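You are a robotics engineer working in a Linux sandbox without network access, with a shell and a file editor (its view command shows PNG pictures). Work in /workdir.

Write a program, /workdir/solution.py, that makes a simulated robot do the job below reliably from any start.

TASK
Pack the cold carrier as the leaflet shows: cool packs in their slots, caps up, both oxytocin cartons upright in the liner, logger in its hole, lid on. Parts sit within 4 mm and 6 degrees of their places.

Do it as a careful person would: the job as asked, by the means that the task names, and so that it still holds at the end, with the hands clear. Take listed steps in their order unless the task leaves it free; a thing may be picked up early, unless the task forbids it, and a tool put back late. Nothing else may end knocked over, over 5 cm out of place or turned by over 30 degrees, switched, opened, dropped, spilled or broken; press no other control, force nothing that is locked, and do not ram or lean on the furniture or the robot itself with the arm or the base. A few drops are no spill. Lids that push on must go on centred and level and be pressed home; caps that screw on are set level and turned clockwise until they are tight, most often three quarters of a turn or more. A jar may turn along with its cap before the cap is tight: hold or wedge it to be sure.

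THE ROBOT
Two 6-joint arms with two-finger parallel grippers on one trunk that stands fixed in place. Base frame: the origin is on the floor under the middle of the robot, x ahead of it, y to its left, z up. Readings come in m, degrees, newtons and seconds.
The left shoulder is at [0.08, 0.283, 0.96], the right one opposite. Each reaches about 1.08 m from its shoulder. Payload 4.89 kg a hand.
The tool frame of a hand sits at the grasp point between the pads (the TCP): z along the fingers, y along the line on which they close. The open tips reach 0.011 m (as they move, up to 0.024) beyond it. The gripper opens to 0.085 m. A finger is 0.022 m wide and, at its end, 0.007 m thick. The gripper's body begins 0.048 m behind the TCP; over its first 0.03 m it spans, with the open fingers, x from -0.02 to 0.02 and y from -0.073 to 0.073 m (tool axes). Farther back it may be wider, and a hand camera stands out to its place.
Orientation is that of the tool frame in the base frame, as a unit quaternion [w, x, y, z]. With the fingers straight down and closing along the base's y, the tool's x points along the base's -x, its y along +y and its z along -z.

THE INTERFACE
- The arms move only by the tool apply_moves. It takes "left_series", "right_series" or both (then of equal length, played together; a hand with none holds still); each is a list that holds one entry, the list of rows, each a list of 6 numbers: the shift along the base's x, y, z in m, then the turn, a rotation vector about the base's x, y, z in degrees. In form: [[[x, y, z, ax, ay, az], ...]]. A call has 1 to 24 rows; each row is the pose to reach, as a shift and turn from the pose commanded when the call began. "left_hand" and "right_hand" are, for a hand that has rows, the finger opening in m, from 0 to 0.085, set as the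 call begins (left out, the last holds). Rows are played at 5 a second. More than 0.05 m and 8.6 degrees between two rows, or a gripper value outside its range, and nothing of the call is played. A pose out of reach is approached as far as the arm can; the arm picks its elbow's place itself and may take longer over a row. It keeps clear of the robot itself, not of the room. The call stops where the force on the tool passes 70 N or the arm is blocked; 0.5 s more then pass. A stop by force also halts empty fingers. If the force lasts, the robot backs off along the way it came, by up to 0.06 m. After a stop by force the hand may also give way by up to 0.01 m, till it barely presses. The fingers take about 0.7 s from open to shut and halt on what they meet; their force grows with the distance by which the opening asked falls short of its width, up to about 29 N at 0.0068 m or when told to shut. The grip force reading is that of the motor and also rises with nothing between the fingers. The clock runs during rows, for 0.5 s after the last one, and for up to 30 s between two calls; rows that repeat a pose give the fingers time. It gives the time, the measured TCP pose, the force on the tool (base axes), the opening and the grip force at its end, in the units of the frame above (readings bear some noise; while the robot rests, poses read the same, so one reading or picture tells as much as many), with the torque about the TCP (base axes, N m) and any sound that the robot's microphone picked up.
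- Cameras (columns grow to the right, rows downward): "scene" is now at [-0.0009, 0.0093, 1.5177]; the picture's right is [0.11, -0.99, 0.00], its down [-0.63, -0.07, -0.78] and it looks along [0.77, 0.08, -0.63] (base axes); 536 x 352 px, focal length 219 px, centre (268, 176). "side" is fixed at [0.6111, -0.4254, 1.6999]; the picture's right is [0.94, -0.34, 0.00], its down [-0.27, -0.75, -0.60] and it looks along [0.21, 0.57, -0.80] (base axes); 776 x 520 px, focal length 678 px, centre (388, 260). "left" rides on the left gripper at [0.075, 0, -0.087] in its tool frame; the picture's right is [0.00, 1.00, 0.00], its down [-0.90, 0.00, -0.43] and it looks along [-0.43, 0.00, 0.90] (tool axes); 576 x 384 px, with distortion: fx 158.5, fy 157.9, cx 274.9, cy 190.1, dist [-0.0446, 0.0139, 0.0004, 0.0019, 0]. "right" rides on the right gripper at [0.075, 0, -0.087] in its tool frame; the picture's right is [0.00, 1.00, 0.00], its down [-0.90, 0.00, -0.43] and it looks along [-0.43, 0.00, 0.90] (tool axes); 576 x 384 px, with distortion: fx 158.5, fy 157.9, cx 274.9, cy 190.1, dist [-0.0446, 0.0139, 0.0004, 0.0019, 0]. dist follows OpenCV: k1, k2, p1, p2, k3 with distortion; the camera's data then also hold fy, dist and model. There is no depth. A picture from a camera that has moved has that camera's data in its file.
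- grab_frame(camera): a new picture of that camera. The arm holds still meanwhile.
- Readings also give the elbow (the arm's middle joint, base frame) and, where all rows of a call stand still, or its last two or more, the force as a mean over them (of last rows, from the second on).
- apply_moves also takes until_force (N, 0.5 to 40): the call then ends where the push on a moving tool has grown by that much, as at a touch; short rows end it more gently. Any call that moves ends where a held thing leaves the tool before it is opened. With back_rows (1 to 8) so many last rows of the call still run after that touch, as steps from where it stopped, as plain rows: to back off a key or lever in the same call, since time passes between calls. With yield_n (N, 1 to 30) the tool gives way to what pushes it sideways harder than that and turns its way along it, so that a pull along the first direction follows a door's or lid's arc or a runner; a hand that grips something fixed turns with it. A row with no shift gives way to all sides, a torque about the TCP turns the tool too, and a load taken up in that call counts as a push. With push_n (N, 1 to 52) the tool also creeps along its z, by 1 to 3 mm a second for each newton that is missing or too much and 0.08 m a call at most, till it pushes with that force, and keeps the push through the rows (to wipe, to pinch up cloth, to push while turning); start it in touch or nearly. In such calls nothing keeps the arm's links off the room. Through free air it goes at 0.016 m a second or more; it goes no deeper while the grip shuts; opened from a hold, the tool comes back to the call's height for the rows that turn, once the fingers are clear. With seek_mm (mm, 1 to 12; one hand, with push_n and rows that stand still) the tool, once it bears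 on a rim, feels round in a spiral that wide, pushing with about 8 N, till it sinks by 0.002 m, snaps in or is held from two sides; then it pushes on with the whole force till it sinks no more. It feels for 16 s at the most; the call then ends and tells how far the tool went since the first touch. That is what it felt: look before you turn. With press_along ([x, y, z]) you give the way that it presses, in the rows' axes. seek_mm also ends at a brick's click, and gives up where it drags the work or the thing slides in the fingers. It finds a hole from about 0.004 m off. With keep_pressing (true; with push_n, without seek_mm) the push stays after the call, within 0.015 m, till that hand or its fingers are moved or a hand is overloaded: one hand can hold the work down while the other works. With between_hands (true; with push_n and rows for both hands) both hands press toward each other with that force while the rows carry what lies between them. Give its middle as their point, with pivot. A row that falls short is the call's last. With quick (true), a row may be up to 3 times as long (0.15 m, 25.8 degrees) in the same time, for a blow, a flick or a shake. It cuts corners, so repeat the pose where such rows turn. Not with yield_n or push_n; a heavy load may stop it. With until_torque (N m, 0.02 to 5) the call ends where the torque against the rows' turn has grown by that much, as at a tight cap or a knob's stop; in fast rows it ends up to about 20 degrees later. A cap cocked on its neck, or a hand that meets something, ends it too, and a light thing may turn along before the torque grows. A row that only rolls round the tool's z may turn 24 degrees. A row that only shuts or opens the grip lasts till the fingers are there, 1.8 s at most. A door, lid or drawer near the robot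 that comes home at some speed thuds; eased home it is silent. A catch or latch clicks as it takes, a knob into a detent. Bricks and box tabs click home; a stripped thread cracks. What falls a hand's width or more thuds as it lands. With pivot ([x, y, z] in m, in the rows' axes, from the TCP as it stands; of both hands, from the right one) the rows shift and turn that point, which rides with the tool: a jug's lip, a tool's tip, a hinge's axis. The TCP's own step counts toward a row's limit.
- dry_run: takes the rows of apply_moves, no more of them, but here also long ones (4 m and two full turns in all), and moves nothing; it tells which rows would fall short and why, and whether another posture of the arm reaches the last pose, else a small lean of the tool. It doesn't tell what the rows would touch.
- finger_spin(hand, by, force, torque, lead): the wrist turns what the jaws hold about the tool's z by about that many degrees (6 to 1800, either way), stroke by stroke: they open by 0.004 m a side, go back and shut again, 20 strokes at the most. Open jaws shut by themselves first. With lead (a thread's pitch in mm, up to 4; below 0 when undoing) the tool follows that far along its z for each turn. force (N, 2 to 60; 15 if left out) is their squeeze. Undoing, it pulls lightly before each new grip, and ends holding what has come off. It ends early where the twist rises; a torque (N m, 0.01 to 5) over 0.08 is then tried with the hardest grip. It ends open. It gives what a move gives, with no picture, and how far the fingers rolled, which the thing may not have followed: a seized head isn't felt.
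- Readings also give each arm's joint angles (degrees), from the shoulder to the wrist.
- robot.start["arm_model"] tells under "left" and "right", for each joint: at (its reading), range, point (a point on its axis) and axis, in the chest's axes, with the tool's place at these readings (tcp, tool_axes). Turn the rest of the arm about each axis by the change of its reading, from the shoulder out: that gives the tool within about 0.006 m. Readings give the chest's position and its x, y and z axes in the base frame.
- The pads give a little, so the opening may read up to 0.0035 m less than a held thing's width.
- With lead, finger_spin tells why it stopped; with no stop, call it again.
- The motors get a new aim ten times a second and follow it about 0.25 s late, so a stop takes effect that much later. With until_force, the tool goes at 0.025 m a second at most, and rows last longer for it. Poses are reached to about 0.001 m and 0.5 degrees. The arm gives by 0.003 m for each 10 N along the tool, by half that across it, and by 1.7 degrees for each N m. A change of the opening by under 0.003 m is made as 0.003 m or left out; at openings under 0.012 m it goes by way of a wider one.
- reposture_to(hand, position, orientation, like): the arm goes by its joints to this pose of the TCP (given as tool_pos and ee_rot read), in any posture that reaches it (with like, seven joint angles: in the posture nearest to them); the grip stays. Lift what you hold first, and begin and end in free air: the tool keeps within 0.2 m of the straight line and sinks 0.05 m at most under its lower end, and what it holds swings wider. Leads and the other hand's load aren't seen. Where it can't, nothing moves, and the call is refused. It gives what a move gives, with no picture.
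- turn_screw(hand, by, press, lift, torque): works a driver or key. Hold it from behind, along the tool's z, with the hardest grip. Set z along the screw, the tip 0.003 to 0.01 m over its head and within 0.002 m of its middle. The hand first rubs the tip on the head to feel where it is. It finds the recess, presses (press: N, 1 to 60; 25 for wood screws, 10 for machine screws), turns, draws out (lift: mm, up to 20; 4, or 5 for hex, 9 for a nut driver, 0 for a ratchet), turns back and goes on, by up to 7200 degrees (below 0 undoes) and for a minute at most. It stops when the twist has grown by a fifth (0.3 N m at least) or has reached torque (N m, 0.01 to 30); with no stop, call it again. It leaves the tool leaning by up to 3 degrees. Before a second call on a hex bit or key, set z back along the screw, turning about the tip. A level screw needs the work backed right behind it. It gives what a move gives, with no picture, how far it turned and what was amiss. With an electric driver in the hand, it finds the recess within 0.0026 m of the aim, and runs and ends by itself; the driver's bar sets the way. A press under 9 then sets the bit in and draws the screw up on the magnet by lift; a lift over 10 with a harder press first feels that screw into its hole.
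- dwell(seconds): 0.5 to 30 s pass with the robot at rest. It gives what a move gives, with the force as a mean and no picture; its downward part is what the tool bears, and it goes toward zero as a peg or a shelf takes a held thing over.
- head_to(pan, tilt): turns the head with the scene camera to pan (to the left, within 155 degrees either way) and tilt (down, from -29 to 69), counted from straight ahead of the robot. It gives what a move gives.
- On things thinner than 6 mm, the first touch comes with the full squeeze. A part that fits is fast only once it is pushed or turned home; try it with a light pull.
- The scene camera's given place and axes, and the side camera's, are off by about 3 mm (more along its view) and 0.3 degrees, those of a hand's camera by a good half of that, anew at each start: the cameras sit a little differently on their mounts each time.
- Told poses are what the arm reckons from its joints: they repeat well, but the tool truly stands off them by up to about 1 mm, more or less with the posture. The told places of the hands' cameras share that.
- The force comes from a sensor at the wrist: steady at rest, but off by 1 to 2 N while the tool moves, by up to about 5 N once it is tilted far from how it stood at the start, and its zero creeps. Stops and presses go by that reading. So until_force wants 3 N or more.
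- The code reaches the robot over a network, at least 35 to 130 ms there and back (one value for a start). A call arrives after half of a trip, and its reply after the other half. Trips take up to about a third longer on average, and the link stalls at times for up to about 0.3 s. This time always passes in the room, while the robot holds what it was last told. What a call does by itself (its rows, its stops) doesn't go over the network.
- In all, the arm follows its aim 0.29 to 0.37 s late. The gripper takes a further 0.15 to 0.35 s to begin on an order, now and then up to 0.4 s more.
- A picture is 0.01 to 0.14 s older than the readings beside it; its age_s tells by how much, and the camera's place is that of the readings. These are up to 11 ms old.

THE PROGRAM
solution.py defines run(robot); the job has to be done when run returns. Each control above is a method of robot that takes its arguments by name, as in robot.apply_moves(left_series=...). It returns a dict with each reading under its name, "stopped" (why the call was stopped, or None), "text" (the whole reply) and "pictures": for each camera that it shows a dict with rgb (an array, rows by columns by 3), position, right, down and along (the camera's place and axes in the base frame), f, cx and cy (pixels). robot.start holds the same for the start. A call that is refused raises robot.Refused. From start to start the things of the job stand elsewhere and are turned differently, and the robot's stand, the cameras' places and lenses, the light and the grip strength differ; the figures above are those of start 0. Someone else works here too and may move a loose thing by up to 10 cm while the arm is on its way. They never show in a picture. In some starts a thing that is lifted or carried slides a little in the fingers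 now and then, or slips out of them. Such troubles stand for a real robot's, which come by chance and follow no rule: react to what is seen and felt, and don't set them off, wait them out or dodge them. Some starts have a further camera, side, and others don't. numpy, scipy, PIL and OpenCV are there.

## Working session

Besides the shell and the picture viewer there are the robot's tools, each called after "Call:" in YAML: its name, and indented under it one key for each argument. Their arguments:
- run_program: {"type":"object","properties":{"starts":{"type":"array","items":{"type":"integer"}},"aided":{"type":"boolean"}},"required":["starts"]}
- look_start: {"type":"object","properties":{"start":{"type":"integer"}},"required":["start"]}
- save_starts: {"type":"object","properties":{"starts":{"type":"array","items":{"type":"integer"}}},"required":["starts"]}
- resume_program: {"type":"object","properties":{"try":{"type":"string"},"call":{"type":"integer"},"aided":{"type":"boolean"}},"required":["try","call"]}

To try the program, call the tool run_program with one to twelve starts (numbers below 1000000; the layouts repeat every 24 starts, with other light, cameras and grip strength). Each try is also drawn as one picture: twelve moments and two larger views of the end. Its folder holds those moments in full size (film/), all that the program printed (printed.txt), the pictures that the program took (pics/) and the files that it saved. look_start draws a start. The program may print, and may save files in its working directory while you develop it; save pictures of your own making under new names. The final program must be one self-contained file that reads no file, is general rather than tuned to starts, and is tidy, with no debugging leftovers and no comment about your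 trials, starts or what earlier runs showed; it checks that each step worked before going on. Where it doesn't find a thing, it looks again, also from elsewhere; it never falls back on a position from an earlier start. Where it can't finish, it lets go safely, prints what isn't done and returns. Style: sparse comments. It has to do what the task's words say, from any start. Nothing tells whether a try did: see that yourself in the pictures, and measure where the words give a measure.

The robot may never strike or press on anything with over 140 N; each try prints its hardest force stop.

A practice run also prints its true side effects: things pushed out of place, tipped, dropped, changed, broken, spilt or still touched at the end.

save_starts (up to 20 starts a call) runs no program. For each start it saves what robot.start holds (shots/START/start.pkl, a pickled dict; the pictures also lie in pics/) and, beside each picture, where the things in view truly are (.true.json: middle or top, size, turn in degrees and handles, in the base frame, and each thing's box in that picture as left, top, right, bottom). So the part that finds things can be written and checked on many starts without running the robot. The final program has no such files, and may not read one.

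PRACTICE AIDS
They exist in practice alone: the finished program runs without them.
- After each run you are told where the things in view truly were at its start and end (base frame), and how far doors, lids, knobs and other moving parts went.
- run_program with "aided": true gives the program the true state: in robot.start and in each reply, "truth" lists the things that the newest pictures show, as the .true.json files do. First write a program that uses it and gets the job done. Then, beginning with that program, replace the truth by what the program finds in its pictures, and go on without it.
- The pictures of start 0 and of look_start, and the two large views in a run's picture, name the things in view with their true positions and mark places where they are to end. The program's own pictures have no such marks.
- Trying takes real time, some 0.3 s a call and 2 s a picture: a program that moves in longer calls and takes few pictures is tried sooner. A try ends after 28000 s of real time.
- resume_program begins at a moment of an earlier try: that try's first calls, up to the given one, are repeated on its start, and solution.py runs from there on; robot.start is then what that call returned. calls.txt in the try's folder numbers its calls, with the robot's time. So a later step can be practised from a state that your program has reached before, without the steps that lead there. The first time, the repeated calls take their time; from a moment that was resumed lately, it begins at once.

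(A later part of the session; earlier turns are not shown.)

View /workdir/view/m.png

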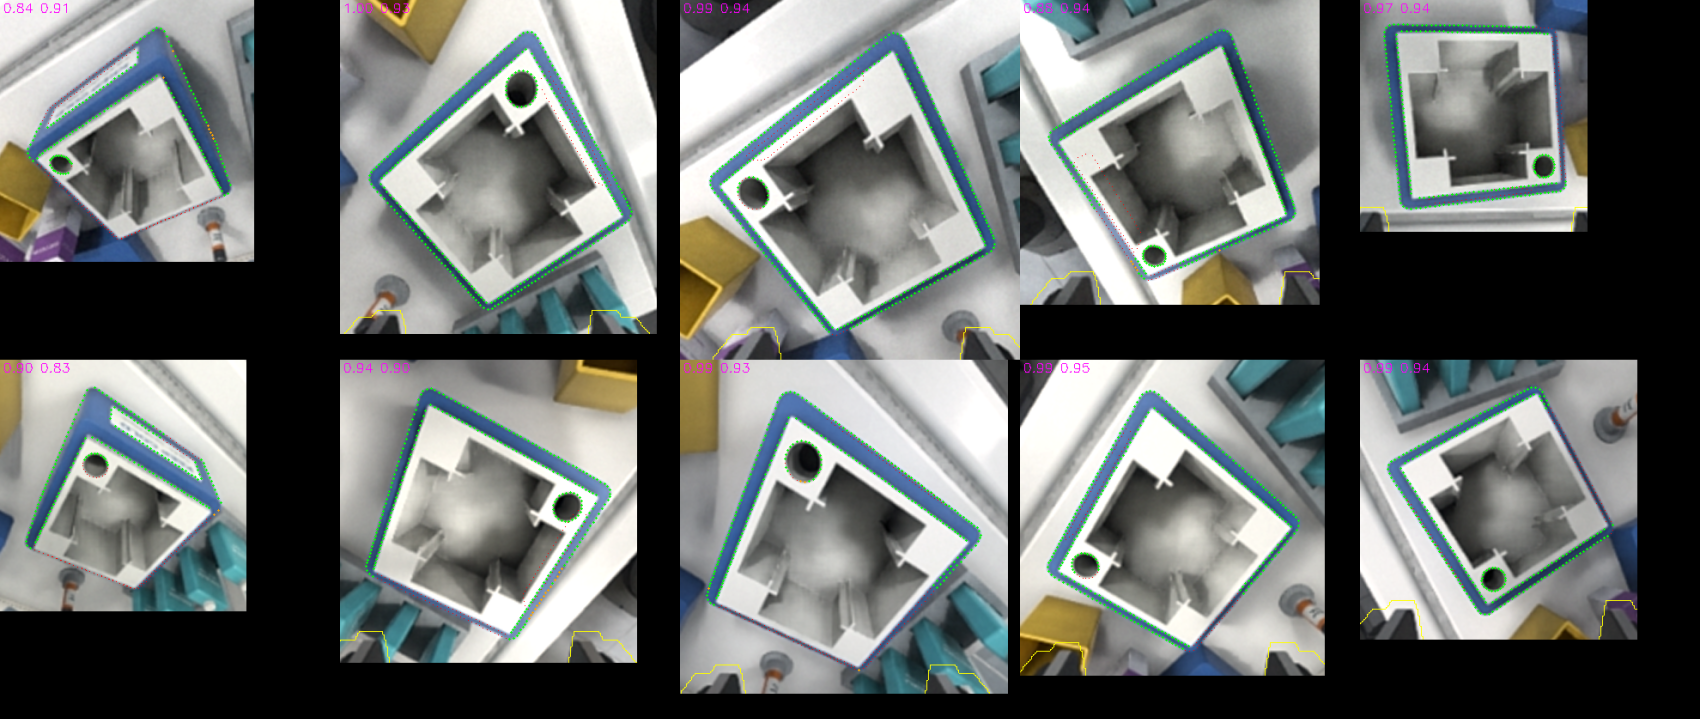

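```bash
cd /workdir && ls && cat build.sh last.sh && cat dev/p1_geometry.py dev/p2_models.py
```

```text
__pycache__
build.sh
dev
dims.pkl
last.sh
leaf.py
mont.py
pics
runs
shots
solution.py
start0
summ.py
t.py
up.py
view
#!/bin/bash
# build.sh [dev [verbose]]
cd /workdir
cat dev/p1_geometry.py dev/p2_models.py dev/p3_vision.py dev/p4_hand.py dev/p5_scene.py dev/p6_job.py > solution.py
if [ "$1" = dev ]; then cat dev/trace.py >> solution.py; echo "VERBOSE = ${2:-0}" >> solution.py; fi
python -m py_compile solution.py && wc -l solution.py
#!/bin/bash
# last.sh N [width]: traces of the last N runs
for d in $(ls -d /workdir/runs/*/ | tail -${1:-1}); do echo "== $d"; cut -c1-${2:-260} $d/trace.txt; done
"""Pack the cold carrier: cool packs, liner, cartons, logger, lid.

Each hand camera is calibrated on the carrier. Parts are found by colour and located by
fitting their outlines; grips are chosen for reach and clearance; each part is measured
again in the fingers, lowered by touch and checked in its seat.
"""
import functools
import itertools
from collections import namedtuple

import cv2
import numpy as np
from scipy.spatial.transform import Rotation

MM = 0.001
X, Y, Z = np.eye(3)
DOWN = np.diag([-1.0, 1.0, -1.0, 1.0])


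# ---------------------------------------------------------------- poses

def frame(rot=np.eye(3), pos=(0, 0, 0)):
    t = np.eye(4)
    t[:3, :3], t[:3, 3] = rot, pos
    return t


def shift(x=0.0, y=0.0, z=0.0):
    return frame(pos=(x, y, z))


def turn(axis, degrees):
    return twist(np.r_[0, 0, 0, np.asarray(axis) * np.radians(degrees)])


def twist(v):
    return frame(cv2.Rodrigues(np.array(v[3:], float))[0], v[:3])


def inv(t):
    return frame(t[:3, :3].T, -t[:3, :3].T @ t[:3, 3])


def place(t, points):
    return points @ t[:3, :3].T + t[:3, 3]


def rotvec(rot):
    return Rotation.from_matrix(rot[:3, :3]).as_rotvec()


def angle(a, b):
    return np.degrees(np.arccos(np.clip(np.dot(a, b), -1, 1)))


def heading(v):
    return np.degrees(np.arctan2(v[1], v[0]))


def unit(v):
    return v / np.maximum(np.linalg.norm(v, axis=-1, keepdims=True), 1e-12)


def raised(t, dz):
    return shift(z=dz) @ t


def at_height(t, z):
    return raised(t, z - t[2, 3])


def gap(a, b):
    """Distance and angle between two poses."""
    return np.linalg.norm(a[:3, 3] - b[:3, 3]), np.degrees(np.linalg.norm(rotvec(inv(a) @ b)))


def close(a, b, millimetres, degrees):
    distance, turned = gap(a, b)
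    return distance < millimetres * MM and turned < degrees


def between(a, b, axis=Z, laps=0, bow=np.zeros(3), step=0.04):
    """Poses from a to b: axis swings the short way while the pose spins about it."""
    change = b @ inv(a)
    end = change[:3, :3] @ axis
    swing = unit(np.cross(axis, end)) * np.radians(angle(axis, end))
    spin = rotvec(twist(np.r_[0, 0, 0, -swing]) @ change) @ axis + 2 * np.pi * laps
    way = b[:3, 3] - a[:3, 3]
    rows = max((np.linalg.norm(way) + np.pi * np.linalg.norm(bow)) / step,
               np.degrees(np.linalg.norm(swing) + abs(spin)) / 8, 1)
    return [frame((twist(np.r_[0, 0, 0, s * swing]) @ twist(np.r_[0, 0, 0, s * spin * axis]) @ a)[:3, :3],
                  a[:3, 3] + s * way + np.sin(np.pi * s) * bow)
            for s in np.linspace(0, 1, int(np.ceil(rows)) + 1)[1:]]


class Boxes:
    """Oriented boxes, each given as (pose of the middle, half sizes)."""

    def __init__(self, boxes):
        self.rot = np.array([t[:3, :3] for t, _ in boxes]).reshape(-1, 3, 3)
        self.mid = np.array([t[:3, 3] for t, _ in boxes]).reshape(-1, 3)
        self.half = np.array([h for _, h in boxes]).reshape(-1, 3)
        extent = (np.abs(self.rot) @ self.half[..., None])[..., 0]
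        self.low, self.high = self.mid - extent, self.mid + extent

    def local(self, points, which=slice(None)):
        return (points[None] - self.mid[which, None]) @ self.rot[which]

    def distance(self, points, which=slice(None)):
        d = np.abs(self.local(points, which)) - self.half[which, None]
        outside = np.sqrt((np.maximum(d, 0) ** 2).sum(2))
        return (outside + np.minimum(d.max(2), 0)).min(0, initial=1.0)

    def crossing(self, starts, steps, which=slice(None), grow=0.0):
        """Where each line enters and leaves each box."""
        start, step, half = self.local(starts, which), steps[None] @ self.rot[which], self.half[which, None] + grow
        step = np.where(np.abs(step) < 1e-9, 1e-9, step)
        a, b = (-half - start) / step, (half - start) / step
        return np.minimum(a, b).max(2), np.maximum(a, b).min(2)

    def hide(self, eye, points):
        """Which points lie behind a box, seen from eye."""
        rays = points - eye
        enter, leave = self.crossing(eye[None], unit(rays))
        return ((enter < leave) & (enter > 0) & (enter < np.linalg.norm(rays, axis=1) - 1.5 * MM)).any(0)

    def near(self, points, margin):
        """The points and boxes that may come within the margin of each other, or one under the other."""
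        which = np.ones(len(self.mid), bool)
        for _ in range(2):
            if len(points):
                which &= (self.high + margin > points.min(0)).all(1)
                which &= (self.low - margin < points.max(0))[:, :2].all(1)
                points = points[points[:, 2] < self.high[which, 2].max(initial=0) + margin]
        return points, which

    def room(self, points, most=10 * MM):
        return self.distance(*self.near(points, most)).min(initial=most)

    def rise(self, points, margin):
        """How far the points have to go up to clear every box by the margin."""
        points, which = self.near(points, margin)
        enter, leave = self.crossing(points, Z[None], which, margin)
        return leave[enter < leave].max(initial=0.0)


def box(x0, x1, y0, y1, z0, z1):
    """A box from its limits in millimetres."""
    lo, hi = np.array([x0, y0, z0]) * MM, np.array([x1, y1, z1]) * MM
    return frame(pos=(lo + hi) / 2), np.abs(hi - lo) / 2


def post(sx, sy, z0, z1):
    return box(-sx / 2, sx / 2, -sy / 2, sy / 2, z0, z1)


def moved(t, boxes, grow=0.0):
    return [(t @ m, h + grow) for m, h in boxes]


def skin(block, pitch):
    """Points on the faces of a box, with their normals and the area each stands for."""
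    t, half = block
    points, normals, areas = [], [], []
    for k in range(3):
        i, j = (k + 1) % 3, (k + 2) % 3
        ni, nj = (max(1, int(np.ceil(2 * half[a] / pitch))) for a in (i, j))
        for side, u, v in itertools.product((-1, 1), range(ni), range(nj)):
            p = np.zeros(3)
            p[[i, j, k]] = (2 * u + 1) / ni - 1, (2 * v + 1) / nj - 1, side
            points.append(p * half)
            normals.append(side * t[:3, k])
            areas.append(4 * half[i] * half[j] / (ni * nj))
    return place(t, np.array(points)), np.array(normals), np.array(areas)


def shell(block, pitch):
    """Points on the faces, edges and corners of a box."""
    t, half = block
    axes = [np.linspace(-1, 1, int(np.ceil(2 * h / pitch)) + 1) for h in half]
    grid = np.stack(np.meshgrid(*axes), -1).reshape(-1, 3)
    return place(t, grid[np.abs(grid).max(1) > 0.999] * half)


def hull(sx, sy, z0, z1, corner=0.0, edge=0.0, at=(0, 0)):
    """Vertices of a box with rounded upright corners and rounded top and bottom edges (mm)."""
    quarter = np.radians(np.linspace(0, 90, 7 if corner else 1))
    rings = np.radians(np.linspace(0, 90, 4 if edge else 1))
    points = []
    for a, b, qx, qy in itertools.product(quarter, rings, (-1, 1), (-1, 1)):
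        r = corner - edge + edge * np.cos(b)
        x = at[0] + qx * (sx / 2 - corner + r * np.cos(a))
        y = at[1] + qy * (sy / 2 - corner + r * np.sin(a))
        rise = edge * (1 - np.sin(b))
        points += [(x, y, z0 + rise), (x, y, z1 - rise)]
    return np.array(points) * MM


def rod(diameter, z0, z1, edge=0.0, at=(0, 0)):
    return hull(diameter, diameter, z0, z1, diameter / 2, edge, at)

# ---------------------------------------------------------------- the things

SAMPLES = 160


class Model:
    """One kind of thing, about the middle of its foot; sizes are in millimetres.

    faces: (box, colour, weight); a later box is painted over an earlier one.
    outlines: (convex points, colour inside, colour outside, way it faces, boxes that hide it, sure).
    key: (colour, height, radius) within which that colour shows from any side.
    symmetry: the turn after which it is the same again; twins: turns at which its outline is.
    holds: (turns of the jaws, width, half breadth and height range of the gripped faces).
    """

    def __init__(self, name, solids, faces, outlines, key, symmetry, twins=(0,), holds=(), stand=None):
        self.name, self.solids, self.holds, self.stand = name, solids, holds, stand
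        self.symmetry, self.twins = symmetry, twins
        self.outlines = [(*o[:4], Boxes(o[4]), o[5]) for o in outlines]
        self.colour, self.key_height, self.key_radius = key[0], key[1] * MM, key[2] * MM
        self.shell = np.vstack([shell(b, 10 * MM) for b in solids])
        self.size = np.ptp(self.shell, axis=0)
        self.middle = np.array([0, 0, self.size[2] / 2])
        rows = []
        for n, (block, _, weight) in enumerate(faces):
            points, normals, areas = skin(block, 3.1 * MM)
            over = Boxes([f[0] for f in faces[n + 1:]]).distance(points) < 0.3 * MM
            within = Boxes([f[0] for f in faces[:n]]).distance(points + 0.2 * MM * normals) < 0
            rows.append(np.c_[points, normals, areas * weight, np.full(len(areas), n)][~over & ~within])
        rows = np.random.default_rng(0).permutation(np.vstack(rows))
        rows = rows[np.lexsort((np.round(rows[:, 2] / self.size[2] * 5), *rows[:, 3:6].T, rows[:, 7]))]
        self.area = rows[:, 6].sum()
        rows = rows[np.searchsorted(np.cumsum(rows[:, 6]), (np.arange(SAMPLES) + 0.5) / SAMPLES * self.area)]
        self.points, self.normals = rows[:, :3], rows[:, 3:6]
        self.colours = np.array([faces[int(n)][1] for n in rows[:, 7]])


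HOLE = (48.56, -48.56)
CARRIER = Model(
    "carrier", [post(148, 148, 0, 86), post(128, 128, 86, 94)],
    faces=[(post(144, 144, 0, 86), "blue", 0.5), (post(143, 143, 86, 86.1), "blue", 2),
           (post(128, 128, 86, 94), "white", 1.5),
           (post(116, 68, 94, 94.1), "white", 0), (post(68, 116, 94, 94.1), "white", 0),
           (box(-48, 48, -72.1, -72, 25, 65), "white", 1), (box(43, 54, -54, -43, 94.1, 94.2), "dark", 8)],
    outlines=[(hull(127.3, 127.3, 86, 94), "white", "blue", None, [post(144, 144, 0, 85)], True),
              (hull(147.5, 147.5, 0, 86, 7.6, 2), "blue", None, None, [post(128, 128, 86, 94)], True),
              (hull(100, 0, 23, 68, at=(0, -74)), "white", "blue", -Y, [], False),
              (rod(19.7, 94, 94, at=HOLE), "dark", "white", Z, [], False)],
    key=("blue", 86, 72), symmetry=360, twins=(0, 90, 180, 270))
PACK = Model(
    "cool pack", [post(64, 20, 0, 98), post(13.6, 9, 98, 106), post(9, 13.6, 98, 106)],
    faces=[(post(62, 19, 0, 97), "teal", 1), (post(11, 11, 97, 106), "white", 3)],
    outlines=[(hull(64, 20, 0, 98, 3.8, 3.8), "teal", None, None, [post(18, 18, 98, 107)], True),
              (rod(13.6, 98, 106, 0.5), "white", "teal", None, [post(60, 17, 0, 97)], False)],
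    key=("teal", 60, 3), symmetry=180, stand=post(80, 52, -4, 20),
    holds=[((90, 270), 64, 8, 3, 96), ((0, 180), 20, 29, 3, 96)])
LINER = Model(
    "liner", [post(66, 66, 0, 86)],
    faces=[(post(66, 66, 0, 86), "yellow", 1)],
    outlines=[(hull(66, 66, 0, 86, 2), "yellow", None, None, [], True)],
    key=("yellow", 50, 3), symmetry=90, holds=[((0, 90, 180, 270), 66, 32, 0, 86)])
CARTON = Model(
    "carton", [post(57, 28, 0, 100)],
    faces=[(post(57, 28, 0, 45.5), "white", 0.4), (post(57, 28, 45.5, 100), "purple", 1),
           (box(-28, 28, -14, 0, 100, 100.1), "white", 1)],
    outlines=[(hull(57, 28, 45.5, 100), "purple", None, None, [box(-32, 32, -17, 0, 97, 103)], True),
              (hull(57, 14, 100, 100, at=(0, -7)), "white", "purple", Z, [], False),
              (hull(57, 28, 0, 45.5), "white", None, None, [post(59, 30, 43, 100)], False)],
    key=("purple", 73, 8), symmetry=360, twins=(0, 180),
    holds=[((90, 270), 57, 14, 0, 100), ((0, 180), 28, 28, 0, 100)])
LOGGER = Model(
    "logger", [post(17.6, 17.6, 0, 84)],
    faces=[(post(13, 13, 0, 26), "orange", 1), (post(13, 13, 26, 59), "white", 0),
           (post(13, 13, 59, 64.5), "orange", 1), (post(13, 13, 64.5, 84), "dark", 1)],
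    outlines=[(rod(17.6, 0, 64.5), "orange", None, None, [post(21, 21, 62, 84), post(21, 21, 27, 59)], True),
              (rod(17.6, 64.5, 84, 2), "dark", None, None, [], True)],
    key=("orange", 45, 20), symmetry=0, stand=post(40, 40, -4, 14),
    holds=[(range(0, 360, 30), 17.6, 5, 0, 82)])
LID = Model(
    "lid", [post(148, 148, 0, 47), post(70, 16, 47, 72)],
    faces=[(post(144, 144, 0, 47), "blue", 1), (post(66, 14, 47, 72), "white", 3)],
    outlines=[(hull(148, 148, 0, 47, 8.8, 2), "blue", None, None, [post(72, 20, 47, 73)], True),
              (hull(70, 16, 45, 72, 5, 5), "white", "blue", None, [post(140, 140, 0, 50)], False)],
    key=("blue", 35, 25), symmetry=180, holds=[((90, 270), 70, 6, 48, 70), ((0, 180), 16, 30, 48, 70)])


def seat(x, y, z, yaw=0):
    return shift(x * MM, y * MM, z * MM) @ turn(Z, yaw)


# In the leaflet's order: the kind, its seats in the carrier, and the height of the seats' mouths.
STEPS = [(PACK, [seat(0, 47, 14), seat(47, 0, 14, 90), seat(-47, 0, 14, 90), seat(0, -47, 14)], 94 * MM),
         (LINER, [seat(0, 0, 14)], 94 * MM),
         (CARTON, [seat(0, 15, 18), seat(0, -15, 18)], 118 * MM),
         (LOGGER, [seat(*HOLE, 14)], 94 * MM),
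         (LID, [seat(0, 0, 86)], 94 * MM)]
```

```bash
cd /workdir && cat dev/p3_vision.py dev/p4_hand.py
```

```text
# ---------------------------------------------------------------- seeing

HUES = {"teal": (163, 198, 0.25), "blue": (203, 240, 0.3), "purple": (255, 320, 0.2),
        "yellow": (35, 62, 0.45), "orange": (8, 33, 0.42)}


def ramp(v, lo, hi):
    return np.clip((v - lo) / (hi - lo), 0, 1)


def colour_maps(rgb):
    """White-balanced picture and, for each colour, how surely a pixel shows it."""
    img = rgb.astype(np.float32)
    top, low = img.max(2), img.min(2)
    pale = (top - low < 0.3 * top) & (top < 250)
    pale &= top >= np.percentile(top[pale], 70)
    img /= np.median(img[pale], axis=0)
    hue, sat, val = cv2.split(cv2.cvtColor(cv2.GaussianBlur(img, (0, 0), 0.6), cv2.COLOR_RGB2HSV))
    maps = {name: ramp(hue, lo - 4, lo + 2) * ramp(hue, hi + 4, hi - 2) * ramp(sat, s - 0.08, s + 0.08)
            * ramp(sat * val, 0.03, 0.07) for name, (lo, hi, s) in HUES.items()}
    plain = 1 - np.minimum(sum(maps.values()), 1)
    maps["dark"] = plain * ramp(val, 0.42, 0.3)
    maps["white"] = plain * ramp(val, 0.3, 0.42)
    return img, maps


def sample(img, uv):
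    at = np.clip(uv, -9, 9999).astype(np.float32).reshape(len(uv), -1, 2)
    values = cv2.remap(img, at, None, cv2.INTER_LINEAR, borderMode=cv2.BORDER_REPLICATE)
    return values.reshape(uv.shape[:-1] + img.shape[2:])


def camera_pose(pic):
    u, _, vt = np.linalg.svd(np.array([pic["right"], pic["down"], pic["along"]], float).T)
    return frame(u @ vt, pic["position"])


class View:
    """A picture, its camera's pose and the robot's parts that stand in its way."""

    def __init__(self, pic):
        self.told = self.pose = camera_pose(pic)
        self.focal = np.array([pic["f"], pic.get("fy", pic["f"])])
        self.centre = np.array([pic["cx"], pic["cy"]])
        self.dist = np.array(pic.get("dist", np.zeros(5)), float)
        self.img, self.maps = colour_maps(pic["rgb"])
        self.size = np.array(self.img.shape[1::-1])
        self.blind = np.zeros(self.img.shape[:2], np.float32)

    @property
    def eye(self):
        return self.pose[:3, 3]

    def local(self, points):
        return (points - self.eye) @ self.pose[:3, :3]

    def lens(self, c):
        depth = np.maximum(c[..., 2], 5 * MM)
        x, y = c[..., 0] / depth, c[..., 1] / depth
        k1, k2, p1, p2, k3 = self.dist
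        r = np.minimum(x * x + y * y, 7)
        bent = (x * k + 2 * p1 * x * y + p2 * (r + 2 * x * x), y * k + p1 * (r + 2 * y * y) + 2 * p2 * x * y)
        return np.stack(bent, -1) * self.focal + self.centre

    def project(self, points):
        return self.lens(self.local(points))

    def shows(self, uv):
        return ((uv > 3) & (uv < self.size - 4)).all(-1) & (sample(self.blind, uv) < 0.5)

    def cover(self, boxes, grow=0):
        """Mask of the pixels that these boxes cover."""
        mask = np.zeros(self.img.shape[:2], np.uint8)
        for block in boxes:
            c = self.local(shell(block, max(block[1].max() / 2, MM)))
            c = c[c[:, 2] > 8 * MM]
            if len(c) > 2:
                uv = np.clip(self.lens(c), -3000, 3000)
                cv2.fillConvexPoly(mask, cv2.convexHull(np.round(uv).astype(np.int32)), 1)
        return cv2.dilate(mask, np.ones((2 * grow + 1,) * 2, np.uint8)).astype(np.float32)

    def outline(self, points, spacing):
        """Evenly spaced points on the outline of a convex body, and the outward image normals there."""
        c = self.local(points)
        if c[:, 2].min() < 10 * MM:
            return np.zeros((0, 3)), np.zeros((0, 2))
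        ring = cv2.convexHull((c[:, :2] / c[:, 2:]).astype(np.float32), returnPoints=False)[:, 0]
        a, b = points[ring], points[np.roll(ring, -1)]
        side = self.project(b) - self.project(a)
        length = np.linalg.norm(side, axis=1)
        ends = np.cumsum(length)
        s = np.arange(spacing / 2, ends[-1], max(min(spacing, ends[-1] / 24), ends[-1] / 300, 0.5))
        i = np.searchsorted(ends, s)
        near = [np.searchsorted(ends, (s + d) % ends[-1]) for d in (-1.5, 1.5)]
        straight = (unit(side[near[0]]) * unit(side[near[1]])).sum(1) > 0.7
        p = b[i] + (a[i] - b[i]) * ((ends[i] - s) / length[i])[:, None]
        along = unit(self.project(p + 1e-4 * unit(b[i] - a[i])) - self.project(p))
        return p[straight], np.c_[along[:, 1], -along[:, 0]][straight]

    def edge(self, uv, normal, inner, outer, reach):
        """Distance along each normal to where colour inner gives way, and whether it does."""
        steps = np.arange(-reach - 2, reach + 2.01, 0.5)
        line = uv[:, None] + steps[None, :, None] * normal[:, None]
        own = sample(self.maps[inner], line)
        other = sample(self.maps[outer], line) if outer else 1 - own
        rgb = sample(self.img, line)
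        jump = np.linalg.norm(rgb[:, 6:-2] - rgb[:, 2:-6], axis=2)
        fits = np.minimum(own[:, :-8] + own[:, 1:-7], other[:, 8:] + other[:, 7:-1]) / 2
        score = ramp(fits, 0.3, 0.7) * np.sqrt(jump) / (1 + (steps[4:-4] / (reach + 1)) ** 2)
        best = score.argmax(1)
        rows = np.arange(len(uv))
        found = (fits[rows, best] > 0.45) & (jump[rows, best] > 0.04)
        d = steps[4:-4][best]
        window = np.linspace(-2, 2, 9)
        for _ in range(3):
            rgb = sample(self.img, uv[:, None] + (d[:, None] + window)[..., None] * normal[:, None])
            span = rgb[:, 0] - rgb[:, -1]
            share = ((rgb - rgb[:, -1:]) * span[:, None]).sum(2) / np.maximum((span ** 2).sum(1), 1e-6)[:, None]
            d = d + np.clip((np.clip(share, -0.2, 1.2).sum(1) - 0.5) / 2 - 2, -0.7, 0.7)
        return d, found


class Match:
    """Points of a model's outlines, paired with the edges found for them in one view."""

    def __init__(self, view, model, pose, others, reach):
        self.view, self.tried = view, 0
        rows = [np.zeros((0, 8))]
        eye = place(inv(pose), view.eye)
        shown = [o for o in model.outlines if o[3] is None or unit(eye - o[0][0]) @ o[3] > 0.15]
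        traced = [view.outline(place(pose, o[0]), 2.5) for o in shown]
        for (p, normal), (_, inner, outer, _, core, sure) in zip(traced, shown):
            if not len(p):
                continue
            uv, local = view.project(p), place(inv(pose), p)
            rest = view.project(np.vstack([np.zeros((0, 3))] + [q for q, _ in traced if q is not p]))
            keep = np.linalg.norm(uv[:, None] - rest, axis=2).min(1, initial=9) > (2.7 if len(rest) > 60 else 0)
            keep &= view.shows(uv) & ~others.hide(view.eye, p) & ~core.hide(eye, local)
            if keep.any():
                local, uv, normal = local[keep], uv[keep], normal[keep]
                d, found = view.edge(uv, normal, inner, outer, reach)
                self.tried += len(uv) * sure
                rows.append(np.c_[local, uv + d[:, None] * normal, normal, np.full(len(d), sure)][found])
        rows = np.vstack(rows)
        self.points, self.uv, self.normal, self.sure = rows[:, :3], rows[:, 3:5], rows[:, 5:7], rows[:, 7] > 0

    def error(self, pose, camera=None):
        camera = self.view.pose if camera is None else camera
        return ((self.view.lens(place(inv(camera) @ pose, self.points)) - self.uv) * self.normal).sum(1)


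def spread(x, y, z, ax, ay, az):
    """How far a pose may be off: shifts in millimetres, turns in degrees."""
    return np.r_[np.array([x, y, z]) * MM, np.radians([ax, ay, az])]


RESTING = spread(20, 20, 0.8, 0.1, 0.1, 20)
FREE = spread(15, 15, 15, 15, 15, 20)


def settle(errors, x, scale):
    """Robust least squares on pixel errors; x counts in spreads, its last entry is the edges' bias."""
    for _ in range(3):
        r = errors(x)
        slope = np.array([errors(x + 1e-3 * e) - r for e in np.eye(len(x))]) * 1e3
        slope[-1] = 0.15
        r = r + 0.15 * x[-1]
        weighted = slope * 2 / (1 + (r / scale) ** 2)
        x = x - np.linalg.solve(weighted @ slope.T + np.eye(len(x)), weighted @ r + x)
    return x


def agreement(model, poses, views, others=None, stride=1):
    """For each pose, how well its visible faces show their colours, and their area in pixels."""
    poses = np.array(poses)
    if len(poses) > 1000:
        return np.hstack([agreement(model, p, views, others, stride) for p in np.array_split(poses, 2)])
    rot, colours = poses[:, :3, :3].transpose(0, 2, 1), model.colours[::stride]
    points, normals = model.points[::stride] @ rot + poses[:, None, :3, 3], model.normals[::stride] @ rot
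    kinds = {colour: colours == colour for colour in set(colours)}
    right, seen = np.zeros((2, len(kinds), len(poses)))
    for view in views:
        back, uv = view.eye - points, view.project(points)
        range2 = np.einsum("kni,kni->kn", back, back)
        area = np.maximum(np.einsum("kni,kni->kn", back, normals), 0) / (range2 * np.sqrt(range2))
        area *= model.area / len(colours) * view.focal.prod() * view.shows(uv)
        if others:
            area *= ~others.hide(view.eye, points.reshape(-1, 3)).reshape(area.shape)
        for n, (colour, own) in enumerate(kinds.items()):
            right[n] += (area[:, own] * sample(view.maps[colour], uv[:, own])).sum(1)
            seen[n] += area[:, own].sum(1)
    total = seen.sum(0)
    shares = np.log(0.1 + 0.9 * right / np.maximum(seen, 1e-9))
    return np.array([np.exp((seen * shares).sum(0) / np.maximum(total, 1e-9)) * (total > 1), total])


class Fit:
    """The pose near a guess at which a model's outlines meet the pictures' edges, and how well they do."""

    def __init__(self, model, guess, views, others, sigma, anchor, reaches=(5, 3, 2)):
        rest = inv(anchor) @ guess

        def pose(x):
            return anchor @ twist(x[:6] * sigma) @ rest

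        def errors(x):
            return np.concatenate([m.error(pose(x)) for m in matches])

        areas = [agreement(model, [guess], [v], others)[1][0] for v in views]
        views = [views[i] for i in np.argsort(areas)[::-1][:4]]
        x = np.zeros(7)
        for reach in reaches:
            matches = [Match(v, model, pose(x), others, reach) for v in views]
            x = settle(errors, x, reach / 3)
        self.pose = pose(x)
        (self.fill,), (self.area,) = agreement(model, [self.pose], views, others)
        self.edges = (np.abs(errors(x)) < 1)[np.concatenate([m.sure for m in matches])].sum()
        self.support = self.edges / max(sum(m.tried for m in matches), 1)
        self.score = self.fill * self.support * self.edges / (self.edges + 5)
        self.good = self.fill > 0.6 and self.support > 0.45 and self.edges >= 12


def likely_places(model, centres, views):
    """Those of the centres round which most views show the model's colour."""
    hits, looks = np.zeros((2, len(centres)))
    for view in views:
        away = cv2.distanceTransform((view.maps[model.colour] < 0.4).astype(np.uint8), cv2.DIST_L2, 3)
        for part in np.array_split(np.arange(len(centres)), len(centres) // 30000 + 1):
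            uv = view.project(centres[part])
            pixel = np.linalg.norm(centres[part] - view.eye, axis=1) / view.focal[0]
            weight = view.shows(uv) / pixel ** 2
            hits[part] += weight * (sample(away, uv) < model.key_radius / pixel + 1.5)
            looks[part] += weight
    share = hits / (looks + 0.05 * looks.max() + 1)
    best = np.argsort(-share)[:1500]
    return centres[best[share[best] > max(0.25, 0.55 * share.max())]]


def merit(model, poses, views, others=None, stride=1):
    fill, area = agreement(model, poses, views, others, stride)
    return fill * area / (area + 0.05 * area.max() + 5)


def distinct(model, poses, merits, count):
    """The best of the poses, no two of them alike."""
    chosen, marks = [], np.zeros((0, 3, 3))
    for pose in poses[np.argsort(-merits)[:600]]:
        mark = place(pose, model.middle * [[1], [2], [1]] + np.outer(Z, X) * (model.symmetry == 360) * model.size)
        if len(chosen) < count and (np.abs(marks - mark).max((1, 2)) > 0.5 * model.size.min()).all():
            chosen.append(pose)
            marks = np.r_[marks, [mark]]
    return np.array(chosen)


def peaks(model, poses, views, others, count, jitter):
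    """The poses that agree best with the views, each improved by trying small changes."""
    if not len(poses):
        return []
    poses, rng = np.array(poses), np.random.default_rng(0)
    poses = distinct(model, poses, merit(model, poses, views, stride=2), 3 * count)
    for scale in (1, 0.6, 0.35):
        changes = np.array([twist(v) for v in rng.normal(size=(30, 6)) * jitter * scale] + [np.eye(4)])
        middles = np.array([frame(pos=place(p, model.middle)) for p in poses])[:, None]
        tried = middles @ changes @ np.linalg.inv(middles) @ poses[:, None]
        merits = merit(model, tried.reshape(-1, 4, 4), views).reshape(len(poses), -1)
        poses = tried[np.arange(len(poses)), merits.argmax(1)]
    return list(distinct(model, poses, merit(model, poses, views, others), count))


# ---------------------------------------------------------------- the hands

class Trouble(Exception):
    """A step didn't work out."""


CAMERA = np.array([75, 0, -87]) * MM
HAND_BODY = [box(-38, 38, -38, 38, -150, -66), box(-56, -30, -18, 18, -122, -84), box(30, 97, -17, 17, -118, -83)]
OPENEST, SQUEEZE, SLACK = 85 * MM, 9 * MM, 7 * MM


def tip_reach(width):
    return np.interp(width / MM, [28, 57, 64, 85], [24, 20, 18, 11]) * MM


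def jaws(width):
    """Boxes round the palm and the fingers, in the tool frame."""
    w, tip = width / 2 / MM, tip_reach(width) / MM
    finger = [(11, w, w + 7, tip - 6, tip), (11, w, w + 13, tip - 38, tip - 6),
              (20, w, w + 22, tip - 60, tip - 38), (20, w + 10, max(w + 33, 64), -100, tip - 44)]
    return [box(-20, 20, -38, 38, -70, -48)] + [
        box(-x, x, side * y0, side * y1, z0, z1) for side in (-1, 1) for x, y0, y1, z0, z1 in finger]


@functools.cache
def hand_shell(*widths):
    """Points on the hand at these openings (mm), in the tool frame."""
    blocks = HAND_BODY + [b for w in widths for b in jaws(w * MM)]
    return np.vstack([shell(b, 7.5 * MM if b[0][2, 3] > -15 * MM else 22 * MM) for b in blocks])


def hand_points(*widths):
    return hand_shell(*(round(w / MM) for w in widths))


class Hand:
    """One arm: its reach, its motion and its camera."""

    def __init__(self, robot, name):
        self.robot, self.name, self.reading = robot, name, robot.start
        self.mount, self.held, self.grip, self.held_width = np.eye(4), None, None, 0.0
        camera = camera_pose(robot.start["pictures"][name])
        self.lever = (camera[:3, 3] - self.pose[:3, 3]) @ camera[:3, :3]
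        arm = robot.start["arm_model"][name]
        point, axis = np.array(arm["point"]), np.array(arm["axis"])
        across = axis[1]
        self.base = point[0] + robot.start["chest position"]
        self.offset = (point[5] - point[0]) @ across
        self.length = sum(np.linalg.norm(np.cross(point[j] - point[i], across)) for i, j in ((1, 3), (3, 4)))
        self.link = np.linalg.norm(np.cross(point[5] - point[6], axis[6]))
        self.stem = abs((point[5] - arm["tcp"]) @ axis[6])
        self.roll_limit = min(np.abs(arm["range"][6])) - 7

    @property
    def pose(self):
        w, *v = self.reading[self.name + "_ee_rot"]
        return frame(Rotation.from_quat([*v, w]).as_matrix(), self.reading[self.name + "_tool_pos"])

    @property
    def width(self):
        return self.reading[self.name + "_grip_width"]

    @property
    def gripping(self):
        return abs(self.width - self.held_width) < 4 * MM and self.reading[self.name + "_grasp_force"] > 8

    def points(self, *widths):
        """Points on the hand and on what it holds, in the tool frame."""
        own = hand_points(self.width, *widths)
        return np.vstack([own, place(self.grip, self.held.model.shell)]) if self.held else own

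    def posture(self, tool):
        """How far the arm is stretched, its last joint's angle, and where its wrist joints are."""
        x, z = tool[:3, 0], tool[:3, 2]
        outer = tool[:3, 3] - self.stem * z - self.base
        bearing = np.arctan2(outer[1], outer[0]) - np.arcsin(self.offset / max(np.hypot(*outer[:2]), 0.2))
        across = np.array([-np.sin(bearing), np.cos(bearing), 0])
        link = unit(np.array([-z[2] * across[1], z[2] * across[0], z[0] * across[1] - z[1] * across[0]]))
        inner = outer - self.link * link
        wrist = inner - self.offset * across
        roll = np.degrees(np.arctan2(-link @ tool[:3, 1], -link @ x))
        return np.linalg.norm(wrist) / self.length, roll, np.array([outer, inner, wrist]) + self.base

    def strain(self, tool, obstacles=None):
        """The cost of standing in this pose; infinite if the arm can't."""
        stretch, roll, wrist = self.posture(tool)
        if stretch > 0.987 or abs(roll) > self.roll_limit or obstacles and obstacles.distance(wrist).min() < 0.075:
            return np.inf
        lean = angle(tool[:3, 2], -Z)
        return lean / 50 + max(lean - 30, 0) / 10 + max(stretch - 0.955, 0) * 40 + abs(roll) / 400

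    def play(self, poses, width=None, **options):
        """Move through the poses and come to rest; False if the way was cut short."""
        start, poses = self.pose, poses + poses[-1:] * 2
        if width is not None:
            options[self.name + "_hand"] = float(np.clip(width, 0, OPENEST))
        while poses:
            count = len(poses) if len(poses) <= 22 else 19
            rows = [[*(p[:3, 3] - start[:3, 3]).tolist(), *np.degrees(rotvec(p @ inv(start))).tolist()]
                    for p in poses[:count]]
            self.reading = self.robot.apply_moves(**{self.name + "_series": [rows]}, **options)
            if self.reading["stopped"]:
                self.reading = self.robot.dwell(seconds=0.5)
                return False
            start, poses = poses[count - 1], poses[count:]
        return True

    def line(self, goal, step=0.02, **options):
        return self.play(between(self.pose, goal, step=step), **options)

    def open_to(self, width):
        self.play([self.pose] * 2, width)

    def hover(self, tool, ceiling, points=None):
        """The pose over this one at which hand and load are above the ceiling."""
        points = self.points() if points is None else points
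        return raised(tool, max(ceiling - place(tool, points)[:, 2].min(), 0))

    def route(self, goal, ceiling, width=None):
        """A way above the ceiling that keeps the arm within its reach and its last joint's range."""
        start, points = self.pose, self.points(width or self.width)
        back = unit((self.base - (start[:3, 3] + goal[:3, 3]) / 2) * [1, 1, 0])
        axes = [Z, start[:3, 2]] if self.held else [start[:3, 2]]
        floor = min([ceiling] + [place(t, points)[:, 2].min() for t in (start, goal)]) - 5 * MM
        most = max(0.99, self.posture(start)[0] + 0.003, self.posture(goal)[0] + 0.003)
        bows = [up * Z + pull * back for pull in (0, 0.06, 0.15) for up in (0, 0.03, 0.08)]
        for axis, bow, laps in itertools.product(axes, bows, (0, 1, -1)):
            path = between(start, goal, axis, laps, bow, 0.03 if self.held else 0.045)
            stretch, roll = np.array([self.posture(t)[:2] for t in [start] + path]).T
            if (stretch.max() < most and np.abs(np.diff(roll)).max() < 90
                    and all(place(t, points)[:, 2].min() > floor for t in path)):
                return path
        raise Trouble(f"the {self.name} hand finds no way")

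    def lift(self, ceiling):
        goal = self.hover(self.pose, ceiling)
        if not close(goal, self.pose, 4, 1) and not self.line(goal):
            raise Trouble(f"the {self.name} hand was stopped on its way up")

    def travel(self, goal, ceiling, width=None):
        self.lift(ceiling)
        goal = self.hover(goal, ceiling, self.points(width or self.width))
        if width is None and close(goal, self.pose, 3, 1.5):
            return
        if not self.play(self.route(goal, ceiling, width), width) or not close(self.pose, goal, 8, 4):
            raise Trouble(f"the {self.name} hand didn't get where it should")

    def vantage(self, target, distance, spin=0, lean=0, bearing=None):
        """A pose from which the camera sees the target, leaning outward as far as the reach needs."""
        outward = heading(target - self.base)
        aside = 0 if bearing is None else bearing - outward
        for more in range(0, 50, 5):
            tool = turn(Z, outward) @ turn(Y, -more) @ turn(Z, aside) @ turn(Y, -lean) @ turn(Z, spin) @ DOWN
            tool[:3, 3] = target - tool[:3, :3] @ (distance * unit(Z - 0.2 * X) + CAMERA)
            if self.strain(tool) < np.inf and self.posture(tool)[0] < 0.97:
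                return tool

    def look(self):
        view = View(self.robot.grab_frame(camera=self.name)["pictures"][self.name])
        view.told[:3, 3] = self.pose[:3, 3] + view.told[:3, :3] @ self.lever
        view.pose = view.told @ self.mount
        view.blind = view.cover(moved(self.pose, jaws(self.width) + HAND_BODY[:1]), 2)
        return view

    def calibrate(self, views, guess, height_spread):
        """Find the camera's mount from views of the carrier; returns the carrier's pose, or None."""
        sigma = np.r_[spread(2.5, 2.5, 3, 0.3, 0.3, 0.3), spread(20, 20, height_spread, 0.1, 0.1, 20)]

        def solution(x):
            return twist(x[:6] * sigma[:6]), guess @ twist(x[6:12] * sigma[6:])

        def errors(x):
            mount, pose = solution(x)
            return np.concatenate([m.error(pose, m.view.told @ mount) for m in matches])

        x, pose = np.zeros(13), guess
        for reach in (5, 4, 3, 2, 2):
            matches = [Match(v, CARRIER, pose, Boxes([]), reach) for v in views]
            x = settle(errors, x, reach / 3)
            self.mount, pose = solution(x)
            for view in views:
                view.pose = view.told @ self.mount
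        if all((np.abs(m.error(pose)) < 1).sum() > 0.4 * m.tried for m in matches):
            return pose
```

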